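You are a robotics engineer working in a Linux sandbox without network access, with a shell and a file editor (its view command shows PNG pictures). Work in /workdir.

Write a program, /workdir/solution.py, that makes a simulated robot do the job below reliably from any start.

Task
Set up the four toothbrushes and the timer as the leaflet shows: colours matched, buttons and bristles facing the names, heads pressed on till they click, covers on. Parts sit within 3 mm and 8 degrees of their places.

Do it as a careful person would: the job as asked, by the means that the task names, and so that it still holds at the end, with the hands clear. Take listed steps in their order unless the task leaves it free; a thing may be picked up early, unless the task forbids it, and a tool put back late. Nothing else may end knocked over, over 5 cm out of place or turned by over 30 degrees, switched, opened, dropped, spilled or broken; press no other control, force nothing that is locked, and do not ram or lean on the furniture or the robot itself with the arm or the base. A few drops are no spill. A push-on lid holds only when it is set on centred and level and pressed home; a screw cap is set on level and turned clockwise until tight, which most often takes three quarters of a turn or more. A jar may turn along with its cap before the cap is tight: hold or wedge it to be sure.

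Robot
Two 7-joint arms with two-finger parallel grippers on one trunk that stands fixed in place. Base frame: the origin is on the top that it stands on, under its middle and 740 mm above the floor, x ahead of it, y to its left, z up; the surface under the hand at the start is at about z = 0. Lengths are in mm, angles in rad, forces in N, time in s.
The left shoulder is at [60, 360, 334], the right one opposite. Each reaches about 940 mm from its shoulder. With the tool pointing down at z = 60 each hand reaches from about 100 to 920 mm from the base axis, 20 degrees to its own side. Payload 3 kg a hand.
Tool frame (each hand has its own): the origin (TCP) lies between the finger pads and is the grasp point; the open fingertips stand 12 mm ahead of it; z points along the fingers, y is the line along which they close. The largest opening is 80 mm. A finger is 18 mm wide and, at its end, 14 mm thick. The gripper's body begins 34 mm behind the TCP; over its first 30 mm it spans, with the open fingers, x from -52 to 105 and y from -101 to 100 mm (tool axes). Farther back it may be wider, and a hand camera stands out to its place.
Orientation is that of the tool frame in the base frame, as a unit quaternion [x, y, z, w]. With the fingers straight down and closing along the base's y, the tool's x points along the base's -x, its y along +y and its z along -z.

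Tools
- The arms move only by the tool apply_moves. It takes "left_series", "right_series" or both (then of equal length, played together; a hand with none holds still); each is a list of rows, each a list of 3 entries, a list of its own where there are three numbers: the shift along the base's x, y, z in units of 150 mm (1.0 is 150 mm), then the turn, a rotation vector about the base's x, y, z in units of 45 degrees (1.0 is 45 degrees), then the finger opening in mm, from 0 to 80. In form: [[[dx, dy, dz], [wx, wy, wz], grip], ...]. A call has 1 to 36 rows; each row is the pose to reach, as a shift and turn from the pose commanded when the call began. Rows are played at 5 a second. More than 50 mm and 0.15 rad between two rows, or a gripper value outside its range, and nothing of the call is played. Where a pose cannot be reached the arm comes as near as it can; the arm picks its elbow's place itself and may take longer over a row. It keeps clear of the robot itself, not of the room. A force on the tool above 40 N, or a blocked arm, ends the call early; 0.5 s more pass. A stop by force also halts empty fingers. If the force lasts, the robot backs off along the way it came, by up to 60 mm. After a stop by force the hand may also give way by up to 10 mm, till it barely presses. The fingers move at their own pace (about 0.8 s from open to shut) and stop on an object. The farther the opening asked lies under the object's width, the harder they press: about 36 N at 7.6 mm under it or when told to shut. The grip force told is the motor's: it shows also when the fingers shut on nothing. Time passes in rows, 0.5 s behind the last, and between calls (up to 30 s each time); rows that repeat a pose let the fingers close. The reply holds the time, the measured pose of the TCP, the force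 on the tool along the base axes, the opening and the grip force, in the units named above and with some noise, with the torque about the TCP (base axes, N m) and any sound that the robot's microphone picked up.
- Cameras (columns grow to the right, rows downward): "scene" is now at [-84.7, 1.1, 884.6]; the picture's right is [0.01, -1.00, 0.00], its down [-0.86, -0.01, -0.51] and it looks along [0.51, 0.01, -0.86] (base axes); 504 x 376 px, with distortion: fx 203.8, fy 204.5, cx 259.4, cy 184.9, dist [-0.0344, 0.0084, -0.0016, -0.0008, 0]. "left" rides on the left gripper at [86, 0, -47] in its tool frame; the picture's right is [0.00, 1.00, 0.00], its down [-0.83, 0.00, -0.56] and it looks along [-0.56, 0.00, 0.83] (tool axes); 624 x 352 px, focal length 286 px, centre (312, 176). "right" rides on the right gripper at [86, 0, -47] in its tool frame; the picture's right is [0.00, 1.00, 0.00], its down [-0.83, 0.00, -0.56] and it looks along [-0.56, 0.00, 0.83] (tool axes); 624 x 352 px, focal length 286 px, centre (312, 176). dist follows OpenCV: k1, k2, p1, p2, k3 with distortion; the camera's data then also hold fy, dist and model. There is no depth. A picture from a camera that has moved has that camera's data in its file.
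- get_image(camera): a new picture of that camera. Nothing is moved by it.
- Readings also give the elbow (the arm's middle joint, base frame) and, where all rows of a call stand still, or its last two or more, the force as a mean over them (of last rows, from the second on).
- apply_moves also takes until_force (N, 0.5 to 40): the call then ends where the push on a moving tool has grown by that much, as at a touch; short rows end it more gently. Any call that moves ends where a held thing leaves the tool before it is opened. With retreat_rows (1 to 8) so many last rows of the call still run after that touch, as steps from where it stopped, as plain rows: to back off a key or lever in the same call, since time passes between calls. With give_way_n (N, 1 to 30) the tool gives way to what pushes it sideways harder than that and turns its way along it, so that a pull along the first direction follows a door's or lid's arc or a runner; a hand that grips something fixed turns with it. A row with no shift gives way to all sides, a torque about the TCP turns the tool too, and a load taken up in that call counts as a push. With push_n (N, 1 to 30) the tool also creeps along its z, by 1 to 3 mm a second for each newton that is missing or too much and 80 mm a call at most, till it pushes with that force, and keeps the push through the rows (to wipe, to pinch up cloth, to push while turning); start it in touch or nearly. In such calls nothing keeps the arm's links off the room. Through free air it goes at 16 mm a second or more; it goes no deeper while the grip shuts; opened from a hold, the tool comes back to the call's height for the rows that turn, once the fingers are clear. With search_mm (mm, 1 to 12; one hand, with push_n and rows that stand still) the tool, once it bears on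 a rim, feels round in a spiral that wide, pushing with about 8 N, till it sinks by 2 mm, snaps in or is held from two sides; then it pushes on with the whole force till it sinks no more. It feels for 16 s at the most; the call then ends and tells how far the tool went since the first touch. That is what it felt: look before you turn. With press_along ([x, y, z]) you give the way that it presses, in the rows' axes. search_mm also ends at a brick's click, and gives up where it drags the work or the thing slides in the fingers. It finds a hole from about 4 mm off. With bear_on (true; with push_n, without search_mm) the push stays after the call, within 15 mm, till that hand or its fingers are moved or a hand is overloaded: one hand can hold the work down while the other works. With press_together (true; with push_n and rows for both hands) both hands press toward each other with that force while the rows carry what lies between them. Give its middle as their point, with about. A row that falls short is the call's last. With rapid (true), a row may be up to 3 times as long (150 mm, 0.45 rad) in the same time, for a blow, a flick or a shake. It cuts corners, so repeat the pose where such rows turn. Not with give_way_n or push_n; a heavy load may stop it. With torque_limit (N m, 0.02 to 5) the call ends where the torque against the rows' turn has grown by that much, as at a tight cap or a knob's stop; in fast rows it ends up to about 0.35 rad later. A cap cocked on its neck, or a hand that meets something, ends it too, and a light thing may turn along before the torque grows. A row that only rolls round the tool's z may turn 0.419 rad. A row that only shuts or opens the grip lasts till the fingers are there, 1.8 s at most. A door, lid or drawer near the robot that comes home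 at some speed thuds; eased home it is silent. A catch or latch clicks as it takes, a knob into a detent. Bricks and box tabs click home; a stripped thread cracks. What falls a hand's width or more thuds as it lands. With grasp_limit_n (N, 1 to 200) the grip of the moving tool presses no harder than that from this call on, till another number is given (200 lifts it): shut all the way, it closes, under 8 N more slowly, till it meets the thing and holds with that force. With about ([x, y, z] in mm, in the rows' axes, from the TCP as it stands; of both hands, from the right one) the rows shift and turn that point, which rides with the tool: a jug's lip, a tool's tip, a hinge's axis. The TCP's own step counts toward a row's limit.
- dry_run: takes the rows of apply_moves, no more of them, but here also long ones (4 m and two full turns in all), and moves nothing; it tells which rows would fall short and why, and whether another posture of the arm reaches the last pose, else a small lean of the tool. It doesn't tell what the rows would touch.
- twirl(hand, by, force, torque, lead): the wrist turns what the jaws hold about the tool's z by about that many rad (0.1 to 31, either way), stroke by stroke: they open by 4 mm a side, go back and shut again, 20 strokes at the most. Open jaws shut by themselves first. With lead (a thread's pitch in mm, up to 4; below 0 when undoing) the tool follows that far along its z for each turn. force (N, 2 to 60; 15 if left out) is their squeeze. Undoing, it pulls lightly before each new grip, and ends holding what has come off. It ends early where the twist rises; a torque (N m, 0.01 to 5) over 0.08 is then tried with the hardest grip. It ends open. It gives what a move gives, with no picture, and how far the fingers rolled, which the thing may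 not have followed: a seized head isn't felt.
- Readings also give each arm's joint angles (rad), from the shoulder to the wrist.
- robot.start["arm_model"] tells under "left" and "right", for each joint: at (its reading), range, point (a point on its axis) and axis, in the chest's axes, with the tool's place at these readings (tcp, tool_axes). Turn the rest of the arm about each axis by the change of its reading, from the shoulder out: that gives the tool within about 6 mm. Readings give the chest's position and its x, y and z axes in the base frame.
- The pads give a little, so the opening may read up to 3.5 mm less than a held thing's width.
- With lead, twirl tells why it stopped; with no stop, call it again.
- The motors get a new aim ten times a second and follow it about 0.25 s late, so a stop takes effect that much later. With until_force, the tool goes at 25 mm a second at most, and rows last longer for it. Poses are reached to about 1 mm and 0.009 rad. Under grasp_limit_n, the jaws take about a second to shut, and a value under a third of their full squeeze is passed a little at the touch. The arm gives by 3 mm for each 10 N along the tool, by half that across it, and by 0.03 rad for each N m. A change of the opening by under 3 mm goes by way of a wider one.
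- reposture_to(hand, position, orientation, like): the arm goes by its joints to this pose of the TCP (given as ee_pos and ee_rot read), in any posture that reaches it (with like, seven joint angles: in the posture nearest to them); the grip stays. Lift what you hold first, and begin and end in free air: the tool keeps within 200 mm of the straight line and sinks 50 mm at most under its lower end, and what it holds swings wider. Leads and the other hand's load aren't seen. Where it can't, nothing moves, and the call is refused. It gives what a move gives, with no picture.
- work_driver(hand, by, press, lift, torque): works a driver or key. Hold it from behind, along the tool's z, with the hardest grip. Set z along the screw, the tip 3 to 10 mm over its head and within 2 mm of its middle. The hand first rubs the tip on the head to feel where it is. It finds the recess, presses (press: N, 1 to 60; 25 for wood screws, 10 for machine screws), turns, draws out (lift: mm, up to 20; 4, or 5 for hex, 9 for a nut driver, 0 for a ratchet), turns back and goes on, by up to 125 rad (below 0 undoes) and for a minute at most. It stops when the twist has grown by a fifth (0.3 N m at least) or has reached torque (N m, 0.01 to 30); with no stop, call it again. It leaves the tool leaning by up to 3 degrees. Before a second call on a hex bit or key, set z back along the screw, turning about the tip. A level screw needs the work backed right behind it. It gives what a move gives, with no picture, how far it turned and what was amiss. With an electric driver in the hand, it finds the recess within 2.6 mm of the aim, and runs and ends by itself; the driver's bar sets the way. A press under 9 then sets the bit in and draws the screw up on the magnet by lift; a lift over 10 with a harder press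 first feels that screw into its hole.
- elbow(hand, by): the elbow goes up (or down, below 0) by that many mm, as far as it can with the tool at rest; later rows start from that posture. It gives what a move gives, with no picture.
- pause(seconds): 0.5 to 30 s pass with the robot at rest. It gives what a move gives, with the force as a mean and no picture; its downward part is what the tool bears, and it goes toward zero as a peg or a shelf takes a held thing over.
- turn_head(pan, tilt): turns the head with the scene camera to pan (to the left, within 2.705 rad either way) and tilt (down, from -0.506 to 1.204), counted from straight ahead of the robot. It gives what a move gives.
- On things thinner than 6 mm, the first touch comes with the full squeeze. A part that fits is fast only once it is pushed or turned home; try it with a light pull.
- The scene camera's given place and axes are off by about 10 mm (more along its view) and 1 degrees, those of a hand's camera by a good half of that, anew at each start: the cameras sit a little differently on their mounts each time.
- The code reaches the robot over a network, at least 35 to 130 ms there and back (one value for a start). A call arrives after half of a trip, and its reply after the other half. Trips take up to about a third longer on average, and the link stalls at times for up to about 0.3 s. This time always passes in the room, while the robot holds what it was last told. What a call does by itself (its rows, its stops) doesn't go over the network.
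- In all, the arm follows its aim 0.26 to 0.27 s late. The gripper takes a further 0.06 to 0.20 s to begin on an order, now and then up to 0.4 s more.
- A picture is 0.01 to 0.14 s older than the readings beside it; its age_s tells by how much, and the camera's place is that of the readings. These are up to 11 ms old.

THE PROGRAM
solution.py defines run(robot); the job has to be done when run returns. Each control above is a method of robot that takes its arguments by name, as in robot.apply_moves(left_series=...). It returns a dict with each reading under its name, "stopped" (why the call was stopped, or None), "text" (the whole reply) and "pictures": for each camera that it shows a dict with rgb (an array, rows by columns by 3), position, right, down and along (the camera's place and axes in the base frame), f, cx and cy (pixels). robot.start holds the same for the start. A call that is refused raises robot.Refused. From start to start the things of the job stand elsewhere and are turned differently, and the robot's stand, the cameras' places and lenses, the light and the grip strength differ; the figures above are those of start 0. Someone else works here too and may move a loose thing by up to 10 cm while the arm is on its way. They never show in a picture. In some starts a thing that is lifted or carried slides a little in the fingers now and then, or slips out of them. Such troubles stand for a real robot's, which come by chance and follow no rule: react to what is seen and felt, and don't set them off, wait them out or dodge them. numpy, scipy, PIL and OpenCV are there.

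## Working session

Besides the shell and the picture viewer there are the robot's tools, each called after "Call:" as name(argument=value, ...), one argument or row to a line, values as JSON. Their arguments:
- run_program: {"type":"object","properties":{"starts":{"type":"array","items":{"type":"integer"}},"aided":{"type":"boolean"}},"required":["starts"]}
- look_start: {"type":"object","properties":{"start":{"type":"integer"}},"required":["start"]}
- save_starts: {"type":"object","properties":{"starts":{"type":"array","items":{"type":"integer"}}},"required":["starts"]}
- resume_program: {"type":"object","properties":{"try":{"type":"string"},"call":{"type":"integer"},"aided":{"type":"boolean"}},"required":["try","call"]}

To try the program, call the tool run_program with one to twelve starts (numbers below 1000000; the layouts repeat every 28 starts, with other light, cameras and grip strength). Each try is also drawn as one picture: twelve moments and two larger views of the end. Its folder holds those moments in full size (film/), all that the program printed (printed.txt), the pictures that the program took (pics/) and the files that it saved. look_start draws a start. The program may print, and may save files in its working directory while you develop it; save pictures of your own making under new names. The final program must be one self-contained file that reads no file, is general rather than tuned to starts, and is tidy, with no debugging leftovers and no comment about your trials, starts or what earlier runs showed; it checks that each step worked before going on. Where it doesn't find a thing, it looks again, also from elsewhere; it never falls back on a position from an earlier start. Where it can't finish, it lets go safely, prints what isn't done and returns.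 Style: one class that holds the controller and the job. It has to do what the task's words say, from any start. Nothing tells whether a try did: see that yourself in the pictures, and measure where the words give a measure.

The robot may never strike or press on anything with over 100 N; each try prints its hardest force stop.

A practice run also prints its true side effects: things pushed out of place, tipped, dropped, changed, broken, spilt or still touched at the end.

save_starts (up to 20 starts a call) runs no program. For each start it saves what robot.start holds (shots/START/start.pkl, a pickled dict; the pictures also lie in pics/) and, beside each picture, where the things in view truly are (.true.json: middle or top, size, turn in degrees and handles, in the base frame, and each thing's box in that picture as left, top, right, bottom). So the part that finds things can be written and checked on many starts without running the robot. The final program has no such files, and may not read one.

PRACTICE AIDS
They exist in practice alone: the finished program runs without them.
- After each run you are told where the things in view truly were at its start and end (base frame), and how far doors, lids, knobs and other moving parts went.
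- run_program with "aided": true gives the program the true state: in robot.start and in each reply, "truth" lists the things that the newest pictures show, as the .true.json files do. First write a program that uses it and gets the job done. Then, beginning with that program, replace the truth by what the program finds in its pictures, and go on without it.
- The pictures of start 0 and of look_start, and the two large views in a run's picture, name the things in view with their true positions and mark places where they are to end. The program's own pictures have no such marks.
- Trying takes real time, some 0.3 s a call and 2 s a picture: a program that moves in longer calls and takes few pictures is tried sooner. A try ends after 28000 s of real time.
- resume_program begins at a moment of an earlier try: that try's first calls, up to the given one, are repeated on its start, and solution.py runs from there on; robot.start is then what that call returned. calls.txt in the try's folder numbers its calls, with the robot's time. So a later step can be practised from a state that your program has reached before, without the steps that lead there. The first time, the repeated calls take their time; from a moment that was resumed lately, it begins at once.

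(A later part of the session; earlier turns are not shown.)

Call:
run_program(
  starts=[4026,4037,4041,4045,4050,4051,4055,4059],
  aided=true,
)

```text
start 4026: the program ran to its end; ended at 1715 s after 1133 calls; force stops 0; side effects: none; picture: runs/035_start4026/film.png
truly, at the start (base frame, mm): stone toothbrush stand middle [206.0, 121.0, 15.0], turned -170.0 degrees; blue toothbrush handle middle [350.0, 307.0, 78.0], turned -90.0 degrees; bristle cover middle [364.0, -189.0, 19.0], turned 131.0 degrees; pink toothbrush handle middle [350.0, 419.0, 78.0], turned -90.0 degrees; bristle cover middle [272.0, -147.0, 15.0], turned 48.0 degrees; green toothbrush handle middle [350.0, 251.0, 78.0], turned -90.0 degrees; bristle cover middle [442.0, -304.0, 15.0], turned 39.0 degrees; orange toothbrush handle middle [350.0, 363.0, 78.0], turned -90.0 degrees; bristle cover middle [389.0, -321.0, 19.0], turned -99.0 degrees; sand timer middle [259.0, -465.0, 47.0], turned 131.0 degrees; brush head middle [305.0, -201.0, 44.0], turned -90.0 degrees; brush head middle [305.0, -257.0, 44.0], turned -90.0 degrees; brush head middle [305.0, -313.0, 44.0], turned -90.0 degrees; brush head middle [305.0, -369.0, 44.0], turned -90.0 degrees; toothbrush leaflet middle [536.0, -22.0, 133.0], turned -91.0 degrees; baby oil bottle flip lid middle [625.0, 595.0, 147.0], turned to -0.0 degrees (shut 0.0, open 150.0)
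truly, at the end (base frame, mm): stone toothbrush stand middle [206.0, 121.0, 15.0], turned -170.0 degrees; blue toothbrush handle middle [318.0, 132.0, 82.0], turned -170.0 degrees; blue marker ring middle [318.0, 132.0, 130.0], turned 158.0 degrees; bristle cover middle [364.0, -189.0, 19.0], turned 131.0 degrees; pink toothbrush handle middle [263.0, 121.0, 82.0], turned -169.0 degrees; pink marker ring middle [261.0, 231.0, 8.0], turned 47.0 degrees; bristle cover middle [272.0, -147.0, 15.0], turned 48.0 degrees; green toothbrush handle middle [152.0, 101.0, 82.0], turned -169.0 degrees; green marker ring middle [260.0, 419.0, 14.0], turned -90.0 degrees; bristle cover middle [442.0, -304.0, 15.0], turned 39.0 degrees; orange toothbrush handle middle [97.0, 91.0, 82.0], turned -168.0 degrees; orange marker ring middle [221.0, 272.0, 15.0], turned -152.0 degrees; bristle cover middle [389.0, -321.0, 19.0], turned -99.0 degrees; sand timer middle [208.0, 111.0, 55.0], turned 128.0 degrees; brush head middle [305.0, -201.0, 44.0], turned -90.0 degrees; brush head middle [305.0, -257.0, 44.0], turned -90.0 degrees
truly, parts that move: baby oil bottle flip lid turns from 0 (shut) to 150 (open) degrees: -0 at the start, -0 to -0 on the way, -0 at the end
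Trouble: a part slipped out of the fingers
Trouble: there is no clear way for the arm
Trouble: the handle is not where it was seen
Trouble: a part slipped out of the fingers
Trouble: the ring cannot be reached
Trouble: the ring cannot be reached
Trouble: the ring cannot be reached
Trouble: the ring cannot be reached
Trouble: the ring cannot be reached
Trouble: the ring cannot be reached
Trouble: the ring cannot be reached
Trouble: the ring cannot be reached
Not done: the ring at the pink place
Not done: the ring at the green place
Not done: the ring at the orange place
Not done: the head at the blue place
Not done: the head at the pink place
Not done: the head at the green place
Not done: the head at the orange place
Not done: the cover at the blue place
Not done: the cover at the pink place
Not done: the cover at the green place
Not done: the cover at the orange place
real 2594

start 4037: the program ran to its end; ended at 1125 s after 742 calls; force stops 0; side effects: none; picture: runs/035_start4037/film.png
truly, at the start (base frame, mm): stone toothbrush stand middle [232.0, 42.0, 15.0], turned 44.0 degrees; blue toothbrush handle middle [348.0, 323.0, 78.0], turned -88.0 degrees; bristle cover middle [364.0, -445.0, 15.0], turned -128.0 degrees; pink toothbrush handle middle [345.0, 435.0, 78.0], turned -88.0 degrees; bristle cover middle [109.0, -137.0, 15.0], turned -172.0 degrees; green toothbrush handle middle [349.0, 267.0, 78.0], turned -88.0 degrees; bristle cover middle [266.0, -359.0, 19.0], turned -144.0 degrees; orange toothbrush handle middle [346.0, 379.0, 78.0], turned -88.0 degrees; bristle cover middle [181.0, -137.0, 15.0], turned -83.0 degrees; brush head middle [308.0, -200.0, 44.0], turned -90.0 degrees; brush head middle [309.0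, -256.0, 44.0], turned -90.0 degrees; brush head middle [309.0, -312.0, 44.0], turned -90.0 degrees; brush head middle [309.0, -368.0, 44.0], turned -90.0 degrees; baby oil bottle flip lid middle [625.0, 595.0, 147.0], turned to -0.0 degrees (shut 0.0, open 150.0); cotton bud box middle [635.0, -415.0, 20.0], turned -96.0 degrees; face cream jar lid middle [635.0, 515.0, 42.0], turned -100.0 degrees
truly, at the end (base frame, mm): stone toothbrush stand middle [232.0, 42.0, 15.0], turned 44.0 degrees; blue toothbrush handle middle [144.0, -30.0, 82.0], turned 44.0 degrees; blue marker ring middle [256.0, 376.0, 14.0], turned -88.0 degrees; bristle cover middle [364.0, -445.0, 15.0], turned -128.0 degrees; pink toothbrush handle middle [185.0, 10.0, 82.0], turned 44.0 degrees; pink marker ring middle [259.0, 265.0, 14.0], turned -88.0 degrees; bristle cover middle [290.0, -90.0, 15.0], turned -150.0 degrees; green toothbrush handle middle [414.0, 147.0, 13.0], turned 2.0 degrees; green marker ring middle [255.0, 432.0, 14.0], turned -88.0 degrees; bristle cover middle [266.0, -359.0, 19.0], turned -144.0 degrees; orange toothbrush handle middle [346.0, 379.0, 78.0], turned -88.0 degrees; orange marker ring middle [258.0, 320.0, 14.0], turned -88.0 degrees; bristle cover middle [181.0, -137.0, 15.0], turned -83.0 degrees; sand timer middle [225.0, 49.0, 55.0], turned -147.0 degrees; brush head middle [308.0, -200.0, 44.0], turned -90.0 degrees; brush head middle [309.0, -256.0, 44.0], turned -90.0 degrees
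truly, parts that move: baby oil bottle flip lid turns from 0 (shut) to 150 (open) degrees: -0 at the start, -0 to -0 on the way, -0 at the end
Trouble: a part slipped out of the fingers
Trouble: a part slipped out of the fingers
Trouble: a part slipped out of the fingers
Trouble: the handle cannot be reached
Trouble: the handle cannot be reached
Trouble: the handle cannot be reached
Trouble: the handle cannot be reached
Trouble: the handle cannot be reached
Trouble: the handle cannot be reached
Trouble: the handle cannot be reached
Trouble: the handle cannot be reached
Trouble: the handle cannot be reached
Not done: the handle at the green place
Not done: the handle at the orange place
Not done: the ring at the blue place
Not done: the ring at the pink place
Not done: the ring at the green place
Not done: the ring at the orange place
Not done: the head at the blue place
Not done: the head at the pink place
Not done: the head at the green place
Not done: the head at the orange place
Not done: the cover at the blue place
Not done: the cover at the pink place
Not done: the cover at the green place
Not done: the cover at the orange place
real 1677

start 4041: the program ran to its end; ended at 1572 s after 1239 calls; force stops 0; side effects: none; picture: runs/035_start4041/film.png
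truly, at the start (base frame, mm): stone toothbrush stand middle [215.0, -96.0, 15.0], turned -158.0 degrees; blue toothbrush handle middle [404.0, 209.0, 78.0], turned -88.0 degrees; blue marker ring middle [311.0, 261.0, 14.0], turned -88.0 degrees; bristle cover middle [399.0, -456.0, 19.0], turned 113.0 degrees; pink toothbrush handle middle [399.0, 321.0, 78.0], turned -88.0 degrees; pink marker ring middle [316.0, 149.0, 14.0], turned -88.0 degrees; bristle cover middle [410.0, -159.0, 15.0], turned -105.0 degrees; green toothbrush handle middle [406.0, 153.0, 78.0], turned -88.0 degrees; green marker ring middle [309.0, 317.0, 14.0], turned -88.0 degrees; bristle cover middle [352.0, -590.0, 15.0], turned 120.0 degrees; orange toothbrush handle middle [401.0, 265.0, 78.0], turned -88.0 degrees; orange marker ring middle [314.0, 205.0, 14.0], turned -88.0 degrees; bristle cover middle [412.0, -303.0, 19.0], turned -136.0 degrees; sand timer middle [217.0, -226.0, 47.0], turned 97.0 degrees; brush head middle [355.0, -301.0, 44.0], turned -90.0 degrees; brush head middle [355.0, -357.0, 44.0], turned -90.0 degrees
truly, at the end (base frame, mm): stone toothbrush stand middle [215.0, -96.0, 15.0], turned -158.0 degrees; blue toothbrush handle middle [322.0, -64.0, 82.0], turned -159.0 degrees; blue marker ring middle [322.0, -64.0, 130.0], turned 66.0 degrees; bristle cover middle [270.0, -81.0, 201.0], turned -159.0 degrees; pink toothbrush handle middle [271.0, -84.0, 82.0], turned -158.0 degrees; pink marker ring middle [270.0, -84.0, 130.0], turned -99.0 degrees; bristle cover middle [113.0, -144.0, 201.0], turned 22.0 degrees; green toothbrush handle middle [166.0, -126.0, 82.0], turned -159.0 degrees; green marker ring middle [166.0, -126.0, 130.0], turned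 -8.0 degrees; bristle cover middle [320.0, -60.0, 201.0], turned -159.0 degrees; orange toothbrush handle middle [114.0, -147.0, 82.0], turned -161.0 degrees; orange marker ring middle [114.0, -146.0, 130.0], turned -23.0 degrees; bristle cover middle [165.0, -123.0, 201.0], turned 21.0 degrees; sand timer middle [219.0, -106.0, 55.0], turned 88.0 degrees; brush head middle [321.0, -62.0, 174.0], turned -158.0 degrees; brush head middle [165.0, -124.0, 174.0], turned -159.0 degrees
Trouble: a part slipped out of the fingers
Trouble: a part slipped out of the fingers
Trouble: a part slipped out of the fingers
Trouble: a part slipped out of the fingers
real 2785

start 4045: the program ran to its end; ended at 1622 s after 1172 calls; force stops 0; side effects: none; picture: runs/035_start4045/film.png
truly, at the start (base frame, mm): stone toothbrush stand middle [236.0, -114.0, 15.0], turned -163.0 degrees; blue toothbrush handle middle [404.0, 227.0, 78.0], turned -82.0 degrees; blue marker ring middle [308.0, 271.0, 14.0], turned -82.0 degrees; bristle cover middle [441.0, -207.0, 15.0], turned 103.0 degrees; pink toothbrush handle middle [390.0, 338.0, 78.0], turned -82.0 degrees; bristle cover middle [222.0, -355.0, 15.0], turned 104.0 degrees; green toothbrush handle middle [412.0, 172.0, 78.0], turned -82.0 degrees; bristle cover middle [390.0, -394.0, 19.0], turned 95.0 degrees; orange toothbrush handle middle [397.0, 283.0, 78.0], turned -82.0 degrees; bristle cover middle [507.0, -382.0, 15.0], turned 153.0 degrees; sand timer middle [298.0, -551.0, 47.0], turned 70.0 degrees; brush head middle [355.0, -301.0, 44.0], turned -90.0 degrees; brush head middle [355.0, -357.0, 44.0], turned -90.0 degrees; brush head middle [355.0, -413.0, 44.0], turned -90.0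 degrees; brush head middle [355.0, -469.0, 44.0], turned -90.0 degrees; toothbrush leaflet middle [610.0, -45.0, 133.0], turned -85.0 degrees
truly, at the end (base frame, mm): stone toothbrush stand middle [236.0, -114.0, 15.0], turned -163.0 degrees; blue toothbrush handle middle [346.0, -91.0, 82.0], turned -164.0 degrees; blue marker ring middle [346.0, -91.0, 130.0], turned -104.0 degrees; bristle cover middle [441.0, -207.0, 15.0], turned 103.0 degrees; pink toothbrush handle middle [293.0, -107.0, 82.0], turned -177.0 degrees; pink marker ring middle [293.0, -107.0, 130.0], turned -100.0 degrees; bristle cover middle [222.0, -355.0, 15.0], turned 104.0 degrees; green toothbrush handle middle [186.0, -140.0, 82.0], turned -164.0 degrees; green marker ring middle [185.0, -140.0, 130.0], turned -27.0 degrees; bristle cover middle [390.0, -394.0, 19.0], turned 95.0 degrees; orange toothbrush handle middle [131.0, -156.0, 82.0], turned -163.0 degrees; orange marker ring middle [131.0, -156.0, 130.0], turned -13.0 degrees; sand timer middle [239.0, -124.0, 55.0], turned 162.0 degrees; brush head middle [355.0, -301.0, 44.0], turned -90.0 degrees; brush head middle [293.0, -106.0, 174.0], turned -167.0 degrees; brush head middle [306.0, -198.0, 7.0], turned -10.0 degrees
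Trouble: a part slipped out of the fingers
Trouble: a part slipped out of the fingers
Trouble: the head does not go in
Trouble: the head met something above its place
Trouble: the head met something above its place
Trouble: the head met something above its place
Trouble: the head met something above its place
Trouble: the head met something above its place
Trouble: the head met something above its place
Trouble: the head met something above its place
Trouble: the head met something above its place
Trouble: the head met something above its place
Trouble: the head did not stay where it was put
Not done: the head at the pink place
Not done: the head at the green place
Not done: the head at the orange place
Not done: the cover at the blue place
Not done: the cover at the pink place
Not done: the cover at the green place
Not done: the cover at the orange place
real 3094

start 4050: the program ran to its end; ended at 1736 s after 1252 calls; force stops 0; side effects: none; picture: runs/035_start4050/film.png
truly, at the start (base frame, mm): stone toothbrush stand middle [280.0, -173.0, 15.0], turned -179.0 degrees; blue toothbrush handle middle [391.0, 220.0, 78.0], turned -85.0 degrees; pink toothbrush handle middle [382.0, 331.0, 78.0], turned -85.0 degrees; bristle cover middle [209.0, -46.0, 15.0], turned -125.0 degrees; green toothbrush handle middle [395.0, 164.0, 78.0], turned -85.0 degrees; bristle cover middle [441.0, -478.0, 19.0], turned 6.0 degrees; orange toothbrush handle middle [386.0, 276.0, 78.0], turned -85.0 degrees; bristle cover middle [205.0, -259.0, 15.0], turned 43.0 degrees; sand timer middle [215.0, -316.0, 47.0], turned 130.0 degrees; brush head middle [355.0, -301.0, 44.0], turned -90.0 degrees; brush head middle [355.0, -357.0, 44.0], turned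 -90.0 degrees; brush head middle [355.0, -413.0, 44.0], turned -90.0 degrees; brush head middle [355.0, -469.0, 44.0], turned -90.0 degrees; toothbrush leaflet middle [627.0, -9.0, 133.0], turned -90.0 degrees; handle tray middle [344.0, 244.0, 10.0], turned -85.0 degrees; brush head tray middle [355.0, -385.0, 10.0], turned -90.0 degrees
truly, at the end (base frame, mm): stone toothbrush stand middle [280.0, -173.0, 15.0], turned -179.0 degrees; blue toothbrush handle middle [392.0, -181.0, 82.0], turned 180.0 degrees; blue marker ring middle [392.0, -181.0, 130.0], turned -121.0 degrees; bristle cover middle [203.0, -390.0, 15.0], turned -103.0 degrees; pink toothbrush handle middle [336.0, -182.0, 82.0], turned 180.0 degrees; pink marker ring middle [336.0, -182.0, 130.0], turned 44.0 degrees; bristle cover middle [209.0, -46.0, 15.0], turned -125.0 degrees; green toothbrush handle middle [225.0, -183.0, 82.0], turned -179.0 degrees; green marker ring middle [225.0, -183.0, 130.0], turned 70.0 degrees; bristle cover middle [441.0, -478.0, 19.0], turned 6.0 degrees; orange toothbrush handle middle [168.0, -185.0, 82.0], turned -179.0 degrees; orange marker ring middle [167.0, -185.0, 130.0], turned 31.0 degrees; bristle cover middle [291.0, -28.0, 15.0], turned 0.0 degrees; sand timer middle [280.0, -183.0, 55.0], turned -169.0 degrees; brush head middle [392.0, -179.0, 174.0], turned -179.0 degrees; brush head middle [484.0, -69.0, 7.0], turned -102.0 degrees
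truly, parts that move: baby oil bottle flip lid turns from 0 (shut) to 150 (open) degrees: -0 at the start, -0 to -0 on the way, -0 at the end
Trouble: a part slipped out of the fingers
Trouble: a part slipped out of the fingers
Trouble: the head cannot be reached
Trouble: the head cannot be reached
Trouble: the head cannot be reached
Trouble: the head cannot be reached
Trouble: the head cannot be reached
Trouble: the head cannot be reached
Trouble: the head cannot be reached
Trouble: the head cannot be reached
Trouble: the head cannot be reached
Trouble: the head cannot be reached
Not done: the head at the orange place
Not done: the cover at the blue place
Not done: the cover at the pink place
Not done: the cover at the green place
Not done: the cover at the orange place
real 2592

start 4051: the program ran to its end; ended at 1430 s after 1124 calls; force stops 0; side effects: none; picture: runs/035_start4051/film.png
truly, at the start (base frame, mm): stone toothbrush stand middle [189.0, -60.0, 15.0], turned -118.0 degrees; blue toothbrush handle middle [409.0, 211.0, 78.0], turned -89.0 degrees; bristle cover middle [320.0, -542.0, 15.0], turned 3.0 degrees; pink toothbrush handle middle [407.0, 323.0, 78.0], turned -89.0 degrees; bristle cover middle [456.0, -168.0, 15.0], turned -18.0 degrees; green toothbrush handle middle [410.0, 155.0, 78.0], turned -89.0 degrees; bristle cover middle [427.0, -438.0, 19.0], turned -70.0 degrees; orange toothbrush handle middle [408.0, 267.0, 78.0], turned -89.0 degrees; bristle cover middle [401.0, -57.0, 15.0], turned -90.0 degrees; sand timer middle [306.0, -285.0, 51.0], turned 160.0 degrees; brush head middle [355.0, -301.0, 44.0], turned -90.0 degrees; brush head middle [355.0, -357.0, 44.0], turned -90.0 degrees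; brush head middle [355.0, -413.0, 44.0], turned -90.0 degrees; brush head middle [355.0, -469.0, 44.0], turned -90.0 degrees; baby oil bottle flip lid middle [675.0, 495.0, 147.0], turned to -0.0 degrees (shut 0.0, open 150.0); face cream jar lid middle [685.0, 415.0, 42.0], turned -100.0 degrees
truly, at the end (base frame, mm): stone toothbrush stand middle [189.0, -60.0, 15.0], turned -118.0 degrees; blue toothbrush handle middle [251.0, 34.0, 82.0], turned -119.0 degrees; blue marker ring middle [251.0, 34.0, 130.0], turned -133.0 degrees; bristle cover middle [169.0, -112.0, 201.0], turned 62.0 degrees; pink toothbrush handle middle [224.0, -16.0, 82.0], turned -119.0 degrees; pink marker ring middle [225.0, -16.0, 130.0], turned -103.0 degrees; bristle cover middle [222.0, -14.0, 201.0], turned 63.0 degrees; green toothbrush handle middle [172.0, -114.0, 82.0], turned -118.0 degrees; green marker ring middle [171.0, -114.0, 130.0], turned 61.0 degrees; bristle cover middle [249.0, 36.0, 201.0], turned 62.0 degrees; orange toothbrush handle middle [145.0, -163.0, 82.0], turned -117.0 degrees; orange marker ring middle [145.0, -163.0, 130.0], turned -43.0 degrees; bristle cover middle [142.0, -162.0, 201.0], turned -118.0 degrees; sand timer middle [198.0, -64.0, 55.0], turned 162.0 degrees; brush head middle [223.0, -15.0, 174.0], turned -118.0 degrees; brush head middle [170.0, -113.0, 174.0], turned -118.0 degrees
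truly, parts that move: baby oil bottle flip lid turns from 0 (shut) to 150 (open) degrees: -0 at the start, -0 to -0 on the way, -0 at the end
Trouble: a part slipped out of the fingers
Trouble: a part slipped out of the fingers
Trouble: a part slipped out of the fingers
real 2414

start 4055: the program ran to its end; ended at 1309 s after 925 calls; force stops 0; side effects: brush head is still touched; picture: runs/035_start4055/film.png
truly, at the start (base frame, mm): stone toothbrush stand middle [322.0, 101.0, 15.0], turned -85.0 degrees; blue toothbrush handle middle [403.0, 405.0, 78.0], turned -88.0 degrees; bristle cover middle [249.0, -360.0, 15.0], turned 125.0 degrees; pink toothbrush handle middle [399.0, 517.0, 78.0], turned -88.0 degrees; bristle cover middle [414.0, 118.0, 15.0], turned 21.0 degrees; green toothbrush handle middle [404.0, 349.0, 78.0], turned -88.0 degrees; bristle cover middle [207.0, -42.0, 15.0], turned 98.0 degrees; orange toothbrush handle middle [401.0, 461.0, 78.0], turned -88.0 degrees; bristle cover middle [228.0, -309.0, 15.0], turned 129.0 degrees; sand timer middle [424.0, 39.0, 47.0], turned -120.0 degrees; brush head middle [355.0, -101.0, 44.0], turned -90.0 degrees; brush head middle [355.0, -157.0, 44.0], turned -90.0 degrees; brush head middle [355.0, -213.0, 44.0], turned -90.0 degrees; brush head middle [355.0, -269.0, 44.0], turned -90.0 degrees; toothbrush leaflet middle [628.0, 145.0, 133.0], turned -89.0 degrees; handle tray middle [357.0, 432.0, 10.0], turned -88.0 degrees
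truly, at the end (base frame, mm): stone toothbrush stand middle [322.0, 101.0, 15.0], turned -85.0 degrees; blue toothbrush handle middle [454.0, 26.0, 73.0], turned 134.0 degrees; blue marker ring middle [462.0, 43.0, 117.0], turned 105.0 degrees; bristle cover middle [249.0, -360.0, 15.0], turned 125.0 degrees; pink toothbrush handle middle [328.0, 158.0, 82.0], turned -85.0 degrees; bristle cover middle [439.0, 181.0, 15.0], turned 30.0 degrees; green toothbrush handle middle [337.0, 46.0, 82.0], turned -85.0 degrees; green marker ring middle [337.0, 46.0, 130.0], turned -119.0 degrees; bristle cover middle [207.0, -42.0, 15.0], turned 98.0 degrees; orange toothbrush handle middle [342.0, -10.0, 82.0], turned -84.0 degrees; orange marker ring middle [341.0, -10.0, 130.0], turned 51.0 degrees; bristle cover middle [228.0, -309.0, 15.0], turned 129.0 degrees; sand timer middle [332.0, 103.0, 55.0], turned -116.0 degrees; brush head middle [402.0, -95.0, 11.0], turned 180.0 degrees; brush head middle [470.0, 58.0, 158.0], turned 150.0 degrees; brush head middle [356.0, -208.0, 44.0], turned -89.0 degrees
Trouble: a part slipped out of the fingers
Trouble: a part slipped out of the fingers
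Trouble: the head did not click
Trouble: the stand was not found
Trouble: the head met something above its place
Trouble: the head met something above its place
Trouble: the head met something above its place
Trouble: the head met something above its place
Trouble: the head met something above its place
Trouble: the head met something above its place
Trouble: the head met something above its place
Trouble: the head met something above its place
Trouble: the head met something above its place
Not done: the head at the blue place
Not done: the head at the pink place
Not done: the head at the green place
Not done: the head at the orange place
Not done: the cover at the blue place
Not done: the cover at the pink place
Not done: the cover at the green place
Not done: the cover at the orange place
real 2561

start 4059: the program ran to its end; ended at 1433 s after 1137 calls; force stops 0; side effects: none; picture: runs/035_start4059/film.png
truly, at the start (base frame, mm): stone toothbrush stand middle [328.0, -7.0, 15.0], turned -101.0 degrees; blue toothbrush handle middle [397.0, 264.0, 78.0], turned -92.0 degrees; bristle cover middle [219.0, -109.0, 15.0], turned 161.0 degrees; pink toothbrush handle middle [401.0, 376.0, 78.0], turned -92.0 degrees; bristle cover middle [271.0, -357.0, 19.0], turned 16.0 degrees; green toothbrush handle middle [395.0, 209.0, 78.0], turned -92.0 degrees; bristle cover middle [432.0, -187.0, 15.0], turned 45.0 degrees; orange toothbrush handle middle [399.0, 320.0, 78.0], turned -92.0 degrees; sand timer middle [402.0, -296.0, 51.0], turned 165.0 degrees; brush head middle [355.0, -251.0, 44.0], turned -90.0 degrees; brush head middle [355.0, -307.0, 44.0], turned -90.0 degrees; brush head middle [355.0, -363.0, 44.0], turned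 -90.0 degrees; brush head middle [355.0, -419.0, 44.0], turned -90.0 degrees; toothbrush leaflet middle [608.0, 72.0, 133.0], turned -90.0 degrees; cotton bud box middle [685.0, -465.0, 20.0], turned -96.0 degrees; brush head tray middle [355.0, -335.0, 10.0], turned -90.0 degrees
truly, at the end (base frame, mm): stone toothbrush stand middle [328.0, -7.0, 15.0], turned -101.0 degrees; blue toothbrush handle middle [360.0, 100.0, 82.0], turned -101.0 degrees; blue marker ring middle [360.0, 100.0, 130.0], turned -116.0 degrees; bristle cover middle [357.0, 101.0, 201.0], turned 79.0 degrees; pink toothbrush handle middle [349.0, 45.0, 82.0], turned -101.0 degrees; pink marker ring middle [349.0, 45.0, 130.0], turned -115.0 degrees; bristle cover middle [313.0, -119.0, 201.0], turned 79.0 degrees; green toothbrush handle middle [327.0, -64.0, 82.0], turned -101.0 degrees; green marker ring middle [327.0, -64.0, 130.0], turned -114.0 degrees; bristle cover middle [346.0, 46.0, 201.0], turned 78.0 degrees; orange toothbrush handle middle [316.0, -119.0, 82.0], turned -101.0 degrees; orange marker ring middle [316.0, -120.0, 130.0], turned 19.0 degrees; bristle cover middle [324.0, -64.0, 201.0], turned 79.0 degrees; sand timer middle [338.0, -9.0, 55.0], turned -163.0 degrees; brush head middle [358.0, 100.0, 174.0], turned -101.0 degrees; brush head middle [347.0, 46.0, 174.0], turned -101.0 degrees
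truly, parts that move: baby oil bottle flip lid turns from 0 (shut) to 150 (open) degrees: -0 at the start, -0 to -0 on the way, -0 at the end
Trouble: a part slipped out of the fingers
Trouble: a part slipped out of the fingers
Trouble: a part slipped out of the fingers
real 2430
```

```bash
cd /workdir; ls; cat build.sh; wc -l src/*; ls runs 2>/dev/null | tail -20
```

```text
build.sh
clean.py
dev
dev2
dr
lg
lt
pics
pl
runs
shots
sm
solution.py
src
start0
#!/bin/bash
cd /workdir; cat src/a_head.py src/b_things.py src/c_motion.py src/d_vision.py src/e_job.py > clean.py
if [ "$1" = final ]; then cp clean.py solution.py; else cat clean.py dev2/hooks.py > solution.py; fi
python3 -m pyflakes clean.py 2>/dev/null; python3 -c "import solution"
  155 src/a_head.py
  186 src/b_things.py
  256 src/c_motion.py
  290 src/d_vision.py
  462 src/e_job.py
 1349 total
028_start4035
028_start4037
034_start6013
034_start6017
034_start6025
034_start6040
034_start6069
034_start6070
034_start6076
034_start6085
034_start6087
034_start6098
035_start4026
035_start4037
035_start4041
035_start4045
035_start4050
035_start4051
035_start4055
035_start4059
```

```bash
cd /workdir; cat src/a_head.py src/b_things.py
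```

```text
"""Sets up four toothbrushes and a sand timer in their stand, as the leaflet shows.

Lengths are in mm, forces in N, and poses are 4 x 4 matrices in the base frame. A part's frame has
its origin in the middle of its foot and z along its axis; button, bristles and names face its -y.
"""
from itertools import product
from types import SimpleNamespace as Record

import cv2
import numpy as np
from numpy.linalg import inv, norm
from scipy.optimize import least_squares
from scipy.spatial.transform import Rotation

X, Y, Z = range(3)
DEG = np.pi / 180


def move(x=0.0, y=0.0, z=0.0):
    pose = np.eye(4)
    pose[:3, 3] = x, y, z
    return pose


def turn(axis, angle):
    """The rotation about a coordinate axis; an array of angles gives a stack of them."""
    pose = np.tile(np.eye(4), np.shape(angle) + (1, 1))
    i, j = (axis + 1) % 3, (axis + 2) % 3
    pose[..., i, i] = pose[..., j, j] = np.cos(angle)
    pose[..., j, i] = np.sin(angle)
    pose[..., i, j] = -np.sin(angle)
    return pose


def twist(six):
    """The pose for a shift and a rotation vector; rows of them give a stack."""
    six = np.array(six, float)
    pose = np.tile(np.eye(4), six.shape[:-1] + (1, 1))
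    pose[..., :3, 3], pose[..., :3, :3] = six[..., :3], Rotation.from_rotvec(six[..., 3:]).as_matrix()
    return pose


def per_radian(spread):
    """Three shifts and three turns, with the turns changed from degrees to radians."""
    return np.array(spread) * (1, 1, 1, DEG, DEG, DEG)


def rotation_vector(pose):
    return Rotation.from_matrix(pose[..., :3, :3]).as_rotvec()


def yaws(step, span=360):
    return turn(Z, np.arange(0, span, step) * DEG)


def heading(pose):
    return np.arctan2(pose[1, 0], pose[0, 0])


def apart(pose, other):
    """How far two poses are from each other, in mm and in degrees."""
    return norm((pose - other)[:3, 3]), norm(rotation_vector(pose @ inv(other))) / DEG


def transform(pose, points):
    return points @ np.swapaxes(pose[..., :3, :3], -1, -2) + pose[..., None, :3, 3]


def prism(pose, half_x, half_y, bottom, top, corner=0.0):
    """An obstacle: a rectangle with rounded corners, drawn out along the pose's z."""
    return np.r_[inv(pose @ move(z=(bottom + top) / 2))[:3].ravel(),
                 half_x - corner, half_y - corner, (top - bottom) / 2, corner]


def distances(points, prisms):
    """Signed distances from points (..., 3) to m prisms, as (..., m)."""
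    prisms, points = prisms.astype("f4"), points.astype("f4")
    x, y, z = (np.abs(points @ prisms[:, 4 * k:4 * k + 3].T + prisms[:, 4 * k + 3]) - prisms[:, 12 + k]
               for k in range(3))

    def join(a, b):
        return np.sqrt(np.maximum(a, 0) ** 2 + np.maximum(b, 0) ** 2) + np.minimum(np.maximum(a, b), 0)

    return join(join(x, y) - prisms[:, 15], z)


# ---------------------------------------------------------------------------------------- the robot
HANDS = ("left", "right")
SIDE = {"left": 1, "right": -1}
SHOULDER = {hand: np.array([60.0, 360.0 * SIDE[hand], 334.0]) for hand in HANDS}
JOINT_SIGNS = {"left": np.array([-1, 1, -1, 1, -1, 1, -1]), "right": np.ones(7)}
UPPER_ARM, FOREARM, WRIST = np.array([[82.5, 0, 316], [-82.5, 0, 384], [-88, 0, 207]])
JOINT_LOW = np.array([-2.7, -1.6, -2.7, 0.45, -2.2, -0.3, -3.5])
JOINT_HIGH = np.array([2.7, 1.6, 2.7, 2.99, 2.2, 2.4, 1.93])
READY = np.array([0, -0.85, 0, 2.8, 0, 1.19, 0])
PARKED = np.array([0, -1.25, 0, 2.45, 0, 1.94, 0])
DOWN = turn(Y, np.pi)
MOUNT = move(86, 0, -47) @ turn(Y, -34.17 * DEG) @ turn(Z, 90 * DEG)
# Spheres (x, y, z, radius) that wrap the third to the sixth link, the hand and a finger.
ARM_SPHERES = [[(30, 0, 250, 75), (82, -40, 316, 68), (82, 40, 316, 68)],
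               [(-50, 0, 60, 72), (-82, 0, 125, 70), (-82, 0, 195, 72)],
               [(0, side * y, z, 65) for side in (-1, 1) for y, z in ((50, -120), (60, -55), (70, 0))],
               [(-30, 0, 0, 65), (-88, 0, -15, 60), (-88, 0, 40, 56)]]
HAND_SPHERES = ([(0, y, -55, 23) for y in np.linspace(-82, 82, 11)]
                + [(0, y, -88, 33) for y in np.linspace(-72, 72, 7)]
                + [(0, -52, -125, 36), (0, 0, -128, 50), (0, 52, -125, 36), (-38, 0, -55, 20), (-38, 0, -72, 20),
                   (50, 0, -78, 25), (92, -12, -64, 28), (92, 12, -64, 28)])
# For a finger, y counts outward from the face of its pad.
FINGER_SPHERES = [(x, 7, z, 6) for x in (-4, 4) for z in (6, -3)] + [(0, 13, -14, 11), (0, 16, -26, 12)]
TRUNK = [prism(move(), 55, 55, 0, 100, 55), prism(turn(Y, -6 * DEG), 35, 35, 0, 950, 20), prism(move(-85), 70, 90, 820, 980)]
TRUNK += [prism(move(x, y), radius, radius, 0, top, radius) for radius, top in ((100, 125), (70, 400))
          for x, y, _ in SHOULDER.values()]


def link_poses(hand, joints):
    """The poses of an arm's seven links, of which the last is the tool."""
    joints = np.asarray(joints) * JOINT_SIGNS[hand]
    offsets = {3: UPPER_ARM, 4: FOREARM, 6: WRIST}
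    pose, poses = move(*SHOULDER[hand]), []
    for k in range(7):
        pose = pose @ move(*offsets.get(k, ())) @ turn(Y if k % 2 else Z, joints[..., k])
        poses.append(pose)
    return poses


def postures(hand, tool):
    """The joint angles that reach a tool pose, up to two sets for each sampled angle of the last joint."""
    def about(axis, angle):
        return turn(axis, angle)[:, :3, :3]

    sign = JOINT_SIGNS[hand]
    q7 = np.repeat(np.linspace(JOINT_LOW[6], JOINT_HIGH[6], 140) * sign[6], 2)
    wrist = tool[:3, :3] @ about(Z, -q7)
    span = tool[:3, 3] - wrist @ WRIST - SHOULDER[hand]
    bend = ((span ** 2).sum(1) - UPPER_ARM @ UPPER_ARM - FOREARM @ FOREARM) / (2 * norm(UPPER_ARM) * norm(FOREARM))
    q4 = np.arccos(bend.clip(-1, 1)) + np.arctan2(*UPPER_ARM[::2]) - np.arctan2(*FOREARM[::2])
    inner, outer = about(Y, -q4) @ UPPER_ARM + FOREARM, np.einsum("nji,nj->ni", wrist, span)
    roll = -outer[:, Y] / inner[:, X]
    q5 = np.arcsin(roll.clip(-1, 1))
    q5[1::2] = np.copysign(np.pi, q5[1::2]) - q5[1::2]
    q6 = np.arctan2(np.cos(q5) * inner[:, X], inner[:, Z]) - np.arctan2(outer[:, X], outer[:, Z])
    q6 = (q6 + 2) % (2 * np.pi) - 2
    upper = wrist @ about(Y, -q6) @ about(Z, -q5) @ about(Y, -q4)
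    flip = np.where(upper[:, 2, 0] > 0, -1, 1)
    q1 = np.arctan2(flip * upper[:, 1, 2], flip * upper[:, 0, 2])
    q2 = flip * np.arccos(upper[:, 2, 2].clip(-1, 1))
    q3 = np.arctan2(flip * upper[:, 2, 1], -flip * upper[:, 2, 0])
    joints = np.stack([q1, q2, q3, q4, q5, q6, q7], 1) * sign
    return joints[(abs(bend) < 1) & (abs(roll) < 1) & ((joints > JOINT_LOW) & (joints < JOINT_HIGH)).all(1)]


def differences(hand, joints, other):
    """How far postures are from another one, by the elbow's place and the joints beyond it."""
    elbows = link_poses(hand, np.vstack([joints, other]))[3][:, :3, 3]
    return norm(np.c_[(elbows[:-1] - elbows[-1]) / 200, (joints - other)[:, 3:]], axis=1)


# --------------------------------------------------------------------------------------- the things
# A colour is a stretch in the plane of log(red / green) and log(green / blue), and a tolerance.
COLOURS = {
    "blue": ((-0.06, -0.13), (-0.27, -0.33), 0.06),
    "pink": ((0.32, -0.02), (0.52, 0.0), 0.08),
    "green": ((-0.12, 0.27), (-0.30, 0.52), 0.10),
    "orange": ((0.34, 0.24), (0.56, 0.75), 0.06),
    "purple": ((0.24, -0.12), (0.22, -0.34), 0.075),
    "aqua": ((-0.04, 0.07), (-0.12, -0.04), 0.035),
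    "grey": ((0.0, -0.02), (0.08, 0.09), 0.04),
    "white": ((-0.03, -0.02), (0.12, 0.15), 0.04),
}
WOOD = np.array([0.19, 0.27])
HOLES = {"blue": -112, "pink": -56, "purple": 0, "green": 56, "orange": 112}
PANEL_RADIUS, PANEL_ANGLE = 12.9, 32.3
ROW = (-84, -28, 28, 84)
# What stands on the trays: x, y, radius and height of cups, pegs and pins.
HANDLE_TRAY = [(x, 45, 17, 22) for x in ROW] + [(x, -45, 6, 18) for x in ROW]
HEAD_TRAY = [(x, 0, 3, 16) for x in ROW] + [(x, -60, 5, 12) for x in ROW] + [(0, 60, 17, 22)]
TRAY_ROWS = {"handle": (0, 45, 4), "ring": (0, -45, 10), "head": (1, 0, 4)}
LABELS = {"blue": (-111.94, 18.8), "pink": (-56.08, 19.68), "green": (56.25, 19.06), "orange": (111.78, 18.9)}


def loft(colour, *levels, x=0.0, y=0.0, lines=()):
    """A convex piece through circles (z, radius) or rounded rectangles (z, half x, half y, corner).

    Its lines are closed curves that show on its faces, as rows of a point and the face's normal."""
    levels = np.array([level if len(level) == 4 else level + level[1:] * 2 for level in levels], float)
    angle = (np.arange(32) + 0.5) * np.pi / 16
    way = np.c_[np.cos(angle), np.sin(angle)]
    points = [np.c_[np.sign(way) * (level[1:3] - level[3]) + way * level[3] + (x, y), np.full(32, level[0])]
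              for level in levels]
    return Record(colour=colour, points=np.vstack(points), centre=np.array([x, y, levels[:, 0].mean()]), lines=lines,
                  size=(*levels[:, 1:3].max(0), levels[0, 0], levels[-1, 0], levels[:, 3].max()))


def rim(radius, z):
    return np.array([(radius * np.cos(a), radius * np.sin(a), z, 0, 0, 1) for a in np.arange(32) * np.pi / 16])


def panel():
    arc = np.linspace(-PANEL_ANGLE, PANEL_ANGLE, 7) * DEG
    return np.array([(PANEL_RADIUS * np.sin(a), -PANEL_RADIUS * np.cos(a), z, np.sin(a), -np.cos(a), 0)
                     for z, angles in ((40, arc), (100, arc[::-1])) for a in angles])


def circles(radius, *heights, y=0.0):
    return np.array([(radius * np.cos(a), y + radius * np.sin(a), z)
                     for z in heights for a in np.arange(0.5, 6) * np.pi / 3])


def frame_of_marks(half_x, half_y, z):
    steps = np.linspace(-0.8, 0.8, 6)
    return np.array([(half_x * a, half_y * b, z) for s in (-1, 1) for t in steps for a, b in ((s, t), (t, s))])


def new_thing(kind, colour=None):
    """A thing's model. Pieces give its outline and bulk the room that it takes; marks (colour, weight,
    points) tell where its colours show and, with a weight below zero, where they must not."""
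    bulk = None
    if kind == "timer":
        pieces = [loft(colour, (0, 12), (1, 12.8), (26.5, 12.8)), loft(None, (26.5, 12), (82, 12)),
                  loft(colour, (82.3, 12.8), (92.5, 12.8), (94, 11.5))]
        marks = [(colour, 0.7, circles(8, 89)), (colour, 0.5, circles(8, 5, 16)),
                 (colour, -0.7, circles(20, 11, 50, 88)), (colour, -0.1, circles(4, 73))]
    elif kind == "handle":
        pieces = [loft(colour, (0, 13), (45, 13), (100, 12.7), (117.6, 10.6), lines=[rim(10.6, 117.6), panel()]),
                  loft("white", (118, 6.15), (125.5, 6.15), lines=[rim(6.15, 125.5)]), loft(None, (126, 2.1), (148, 2.1))]
        marks = [(colour, 1.3, circles(9, 28, 35, 70, 104, 111)), (colour, -1.5, circles(21, 35, 75, 110, 135))]
    elif kind == "ring":
        pieces = [loft(colour, (0, 10.25), (8, 10.25), lines=[rim(10.25, 8), rim(6.7, 8)])]
        marks = [(colour, 1, circles(8.6, 5, 8)), (colour, -1, circles(17, 4))]
    elif kind == "head":
        pieces = [loft(colour, (0, 6.8), (21, 6.75), (34, 4.8), (46, 3.3)), loft(colour, (46, 3.3), (58, 3.3)),
                  loft(colour, (55.5, 4.2, 2.1, 1), (57.5, 5.7, 2.1, 1), (77.7, 5.7, 2.1, 1), (79.7, 4.2, 2.1, 1), y=1.2),
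                  loft(colour, (57.5, 4.85, 5, 1), (77.6, 4.85, 5, 1), y=-6)]
        marks = [("thin", 1, np.r_[circles(3, 10, 25), circles(1, 45), circles(2, 64, 74)]),
                 ("thin", -0.7, circles(14, 15, 45, 70))]
    elif kind == "cover":
        pieces = [loft(colour, *[(z, 8.4 - inset, 9.6 - inset, 1.4 - inset) for z, inset in
                                 ((0, 1.3), (0.4, 0.4), (1.4, 0), (28.6, 0), (29.6, 0.4), (30, 1.3))])]
        marks = [(colour, 1, circles(6, 10, 20, 28)), (colour, -0.7, circles(18, 4, 26))]
    elif kind == "stand":
        pieces = [loft(name, (30, half, 9.6, 0), x=x, y=-29) for name, (x, half) in LABELS.items()]
        pieces += [loft(None, (0, 148, 53, 18), (30, 148, 53, 18))]
        marks = [(name, 0.35, np.array([(x + a, -29 + b, 30) for a in (-15, 0, 15) for b in (-6, 6)]))
                 for name, (x, _) in sorted(LABELS.items(), key=lambda label: label[0] != "green")]
        marks += [("white", 0.25, frame_of_marks(140, 44, 30))]
        bulk = [(move(), 145, 50, 0, 30, 18)]
    elif kind == "tray":
        pieces = [loft("grey", (0, 120, 100, 10), (11, 120, 100, 10))]
        marks = [("grey", 1, frame_of_marks(110, 90, 8)), ("grey", -1, frame_of_marks(130, 110, 6))]
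        bulk = [(move(), 120, 100, 0, 4)] + [edge for side in (-1, 1) for edge in
                                             ((move(117 * side), 4, 100, 0, 14), (move(y=97 * side), 120, 4, 0, 14))]
    elif kind == "leaflet":
        pieces = [loft(None, (0, 210, 0.5, 0), (265, 210, 0.5, 0))]
        pieces[0].points[32:, Y] += 145
        across = np.linspace(-200, 200, 21)
        sides = np.array([(side, 0.55 * z, z) for side in (-1, 1) for z in range(10, 100, 10)])
        marks = [("grey", 0.5, np.array([(x, 4, 7) for x in across])), ("grey", 0.5, sides * (203, 1, 1)),
                 ("grey", -0.5, np.array([(x, -7, 0) for x in across])), ("grey", -0.5, sides * (217, 1, 1))]
        bulk = [(move(y=20) @ turn(X, -np.arctan2(145, 265)), 220, 25, 0, 315), (move(y=165), 220, 40, 0, 270)]
    else:
        pieces = []
        marks = [("warm", side, np.array([(x, -side * y, 0) for x in range(-160, 161, 16) for y in (4, 10, 18)]))
                 for side in (1, -1)]
        bulk = [(move(y=490), 2000, 500, 0, 2000)]
    bulk = bulk or [(move(*piece.centre[:2]), *piece.size) for piece in pieces]
    return Record(kind=kind, colour=colour, pieces=pieces, marks=marks, bulk=bulk, pose=None, seat=None)


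def is_lying(thing):
    return bool(thing.pose[Z, Z] < 0.98)


def middle_of(part):
    return part.pose @ move(z=KINDS[part.kind].length / 2)


def ends_of(part):
    """The changes that leave a part as it is and that turn it end for end."""
    return move(), move(z=KINDS[part.kind].length) @ turn(Y, np.pi)


def prisms_of(thing, pose):
    return [prism(pose @ frame, *size) for frame, *size in thing.bulk]


def finger_pieces(opening):
    return [loft(None, (bottom, half_x, half_y, 1), (top, half_x, half_y, 1), y=side * (opening / 2 + y))
            for side in (-1, 1) for bottom, top, half_x, half_y, y in ((-8, 12, 9.5, 7.5, 7), (-34, -6, 12, 13, 15))]


def unlikeness(colour, tone):
    """How far pixels are from a colour, in units of its tolerance."""
    start, end, tolerance = COLOURS[colour]
    way, offset = np.subtract(end, start, dtype="f4"), tone[..., :2] - np.array(start, "f4")
    offset -= (offset @ way / (way @ way)).clip(0, 1)[..., None] * way
    return np.sqrt(offset[..., 0] ** 2 + offset[..., 1] ** 2) / tolerance


def likeness(colour, tone):
    """How well pixels match a colour; "thin" is white that stands out, "warm" tells wood from wall."""
    if colour == "warm":
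        return (tone[..., 1].clip(0.12, 0.42) - 0.23) * 8
    if colour == "thin":
        return likeness("white", tone) * (tone[..., 2] / 0.15 - 0.4).clip(0, 1)
    return np.exp(-0.5 * unlikeness(colour, tone) ** 2)


# ------------------------------------------------------------------------------------------ the job
def hold(height, spins, width, cost=0.0, play=2, swivels=(0,)):
    """Ways to grip a part at one height, as poses of the tool in its frame. Steep ones may stand off its axis.

    The play is how much the width may differ there. A grasp that costs ROUGH or more only serves to move a part aside."""
    return [Record(pose=move(z=height) @ turn(Z, spin * DEG) @ move(np.sign(tilt) * aside) @ turn(X, swivel * DEG)
                   @ turn(Y, tilt * DEG) @ DOWN, width=width, play=play, opening=width + play + 9, cost=cost + aside / 4)
            for spin, swivel, tilt in product(spins, swivels, range(-90, 91, 15))
            for aside in ((0, 5, 9) if abs(tilt) >= 45 else (0,))]


ANY_SPIN, ROUGH = range(0, 360, 15), 12
# For each kind of part: its length and radius, the turn (degrees) after which it looks the same, what it sits
# on, its seat's offset and height, the depth over which it slides home and the force at which it is there.
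KINDS = {
    "timer": Record(length=94, radius=13, period=15, base="stand", offset=0, height=8, depth=22, force=7,
                    grasps=hold(86, ANY_SPIN, 25) + sum((hold(z, ANY_SPIN, 24.5, 8) for z in (60, 38, 18)), [])),
    "handle": Record(length=148, radius=13, period=360, base="stand", offset=0, height=8, depth=22, force=7,
                     grasps=hold(113, range(45, 136, 15), 24.5) + hold(113, range(150, 391, 15), 24.5, 3)
                     + hold(119, ANY_SPIN, 23.5, 6) + hold(100, ANY_SPIN, 25, 5) + hold(65, ANY_SPIN, 25, 9)
                     + hold(25, ANY_SPIN, 25, ROUGH)),
    "ring": Record(length=8, radius=10, period=15, base="handle", offset=0, height=126, depth=8, force=5,
                   grasps=hold(14, ANY_SPIN, 20)),
    "head": Record(length=80, radius=7, period=360, base="handle", offset=0, height=134, depth=22, force=9,
                   grasps=hold(70, (90, 270), 11.5) + hold(70, ANY_SPIN, 13.5, ROUGH, 5)),
    "cover": Record(length=30, radius=9, period=180, base="head", offset=-3, height=186, depth=28, force=5,
                    grasps=hold(24, (90, 270), 16.2) + hold(24, (0, 180), 19.2) + hold(31, (90, 270), 16.2, 2.5)
                    + hold(31, (0, 180), 19.2, 2.5) + hold(15, range(0, 360, 90), 26, ROUGH, 11, (-135, -90, -45, 45, 90, 135))),
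}
HOVERS = (110, 65)
# Looks at the table (x, y) and at the stand (place along it): azimuth, pitch and distance follow.
SURVEY = [(400, 380, 0, 75, 420), (330, 480, 90, 62, 400), (220, 330, 180, 62, 400), (330, 150, -90, 62, 400),
          (400, 120, 0, 62, 420)]
STAND_LOOKS = [(-50, 70, 72, 260), (0, 0, 45, 270), (60, -90, 62, 250), (0, -170, 56, 270)]
```

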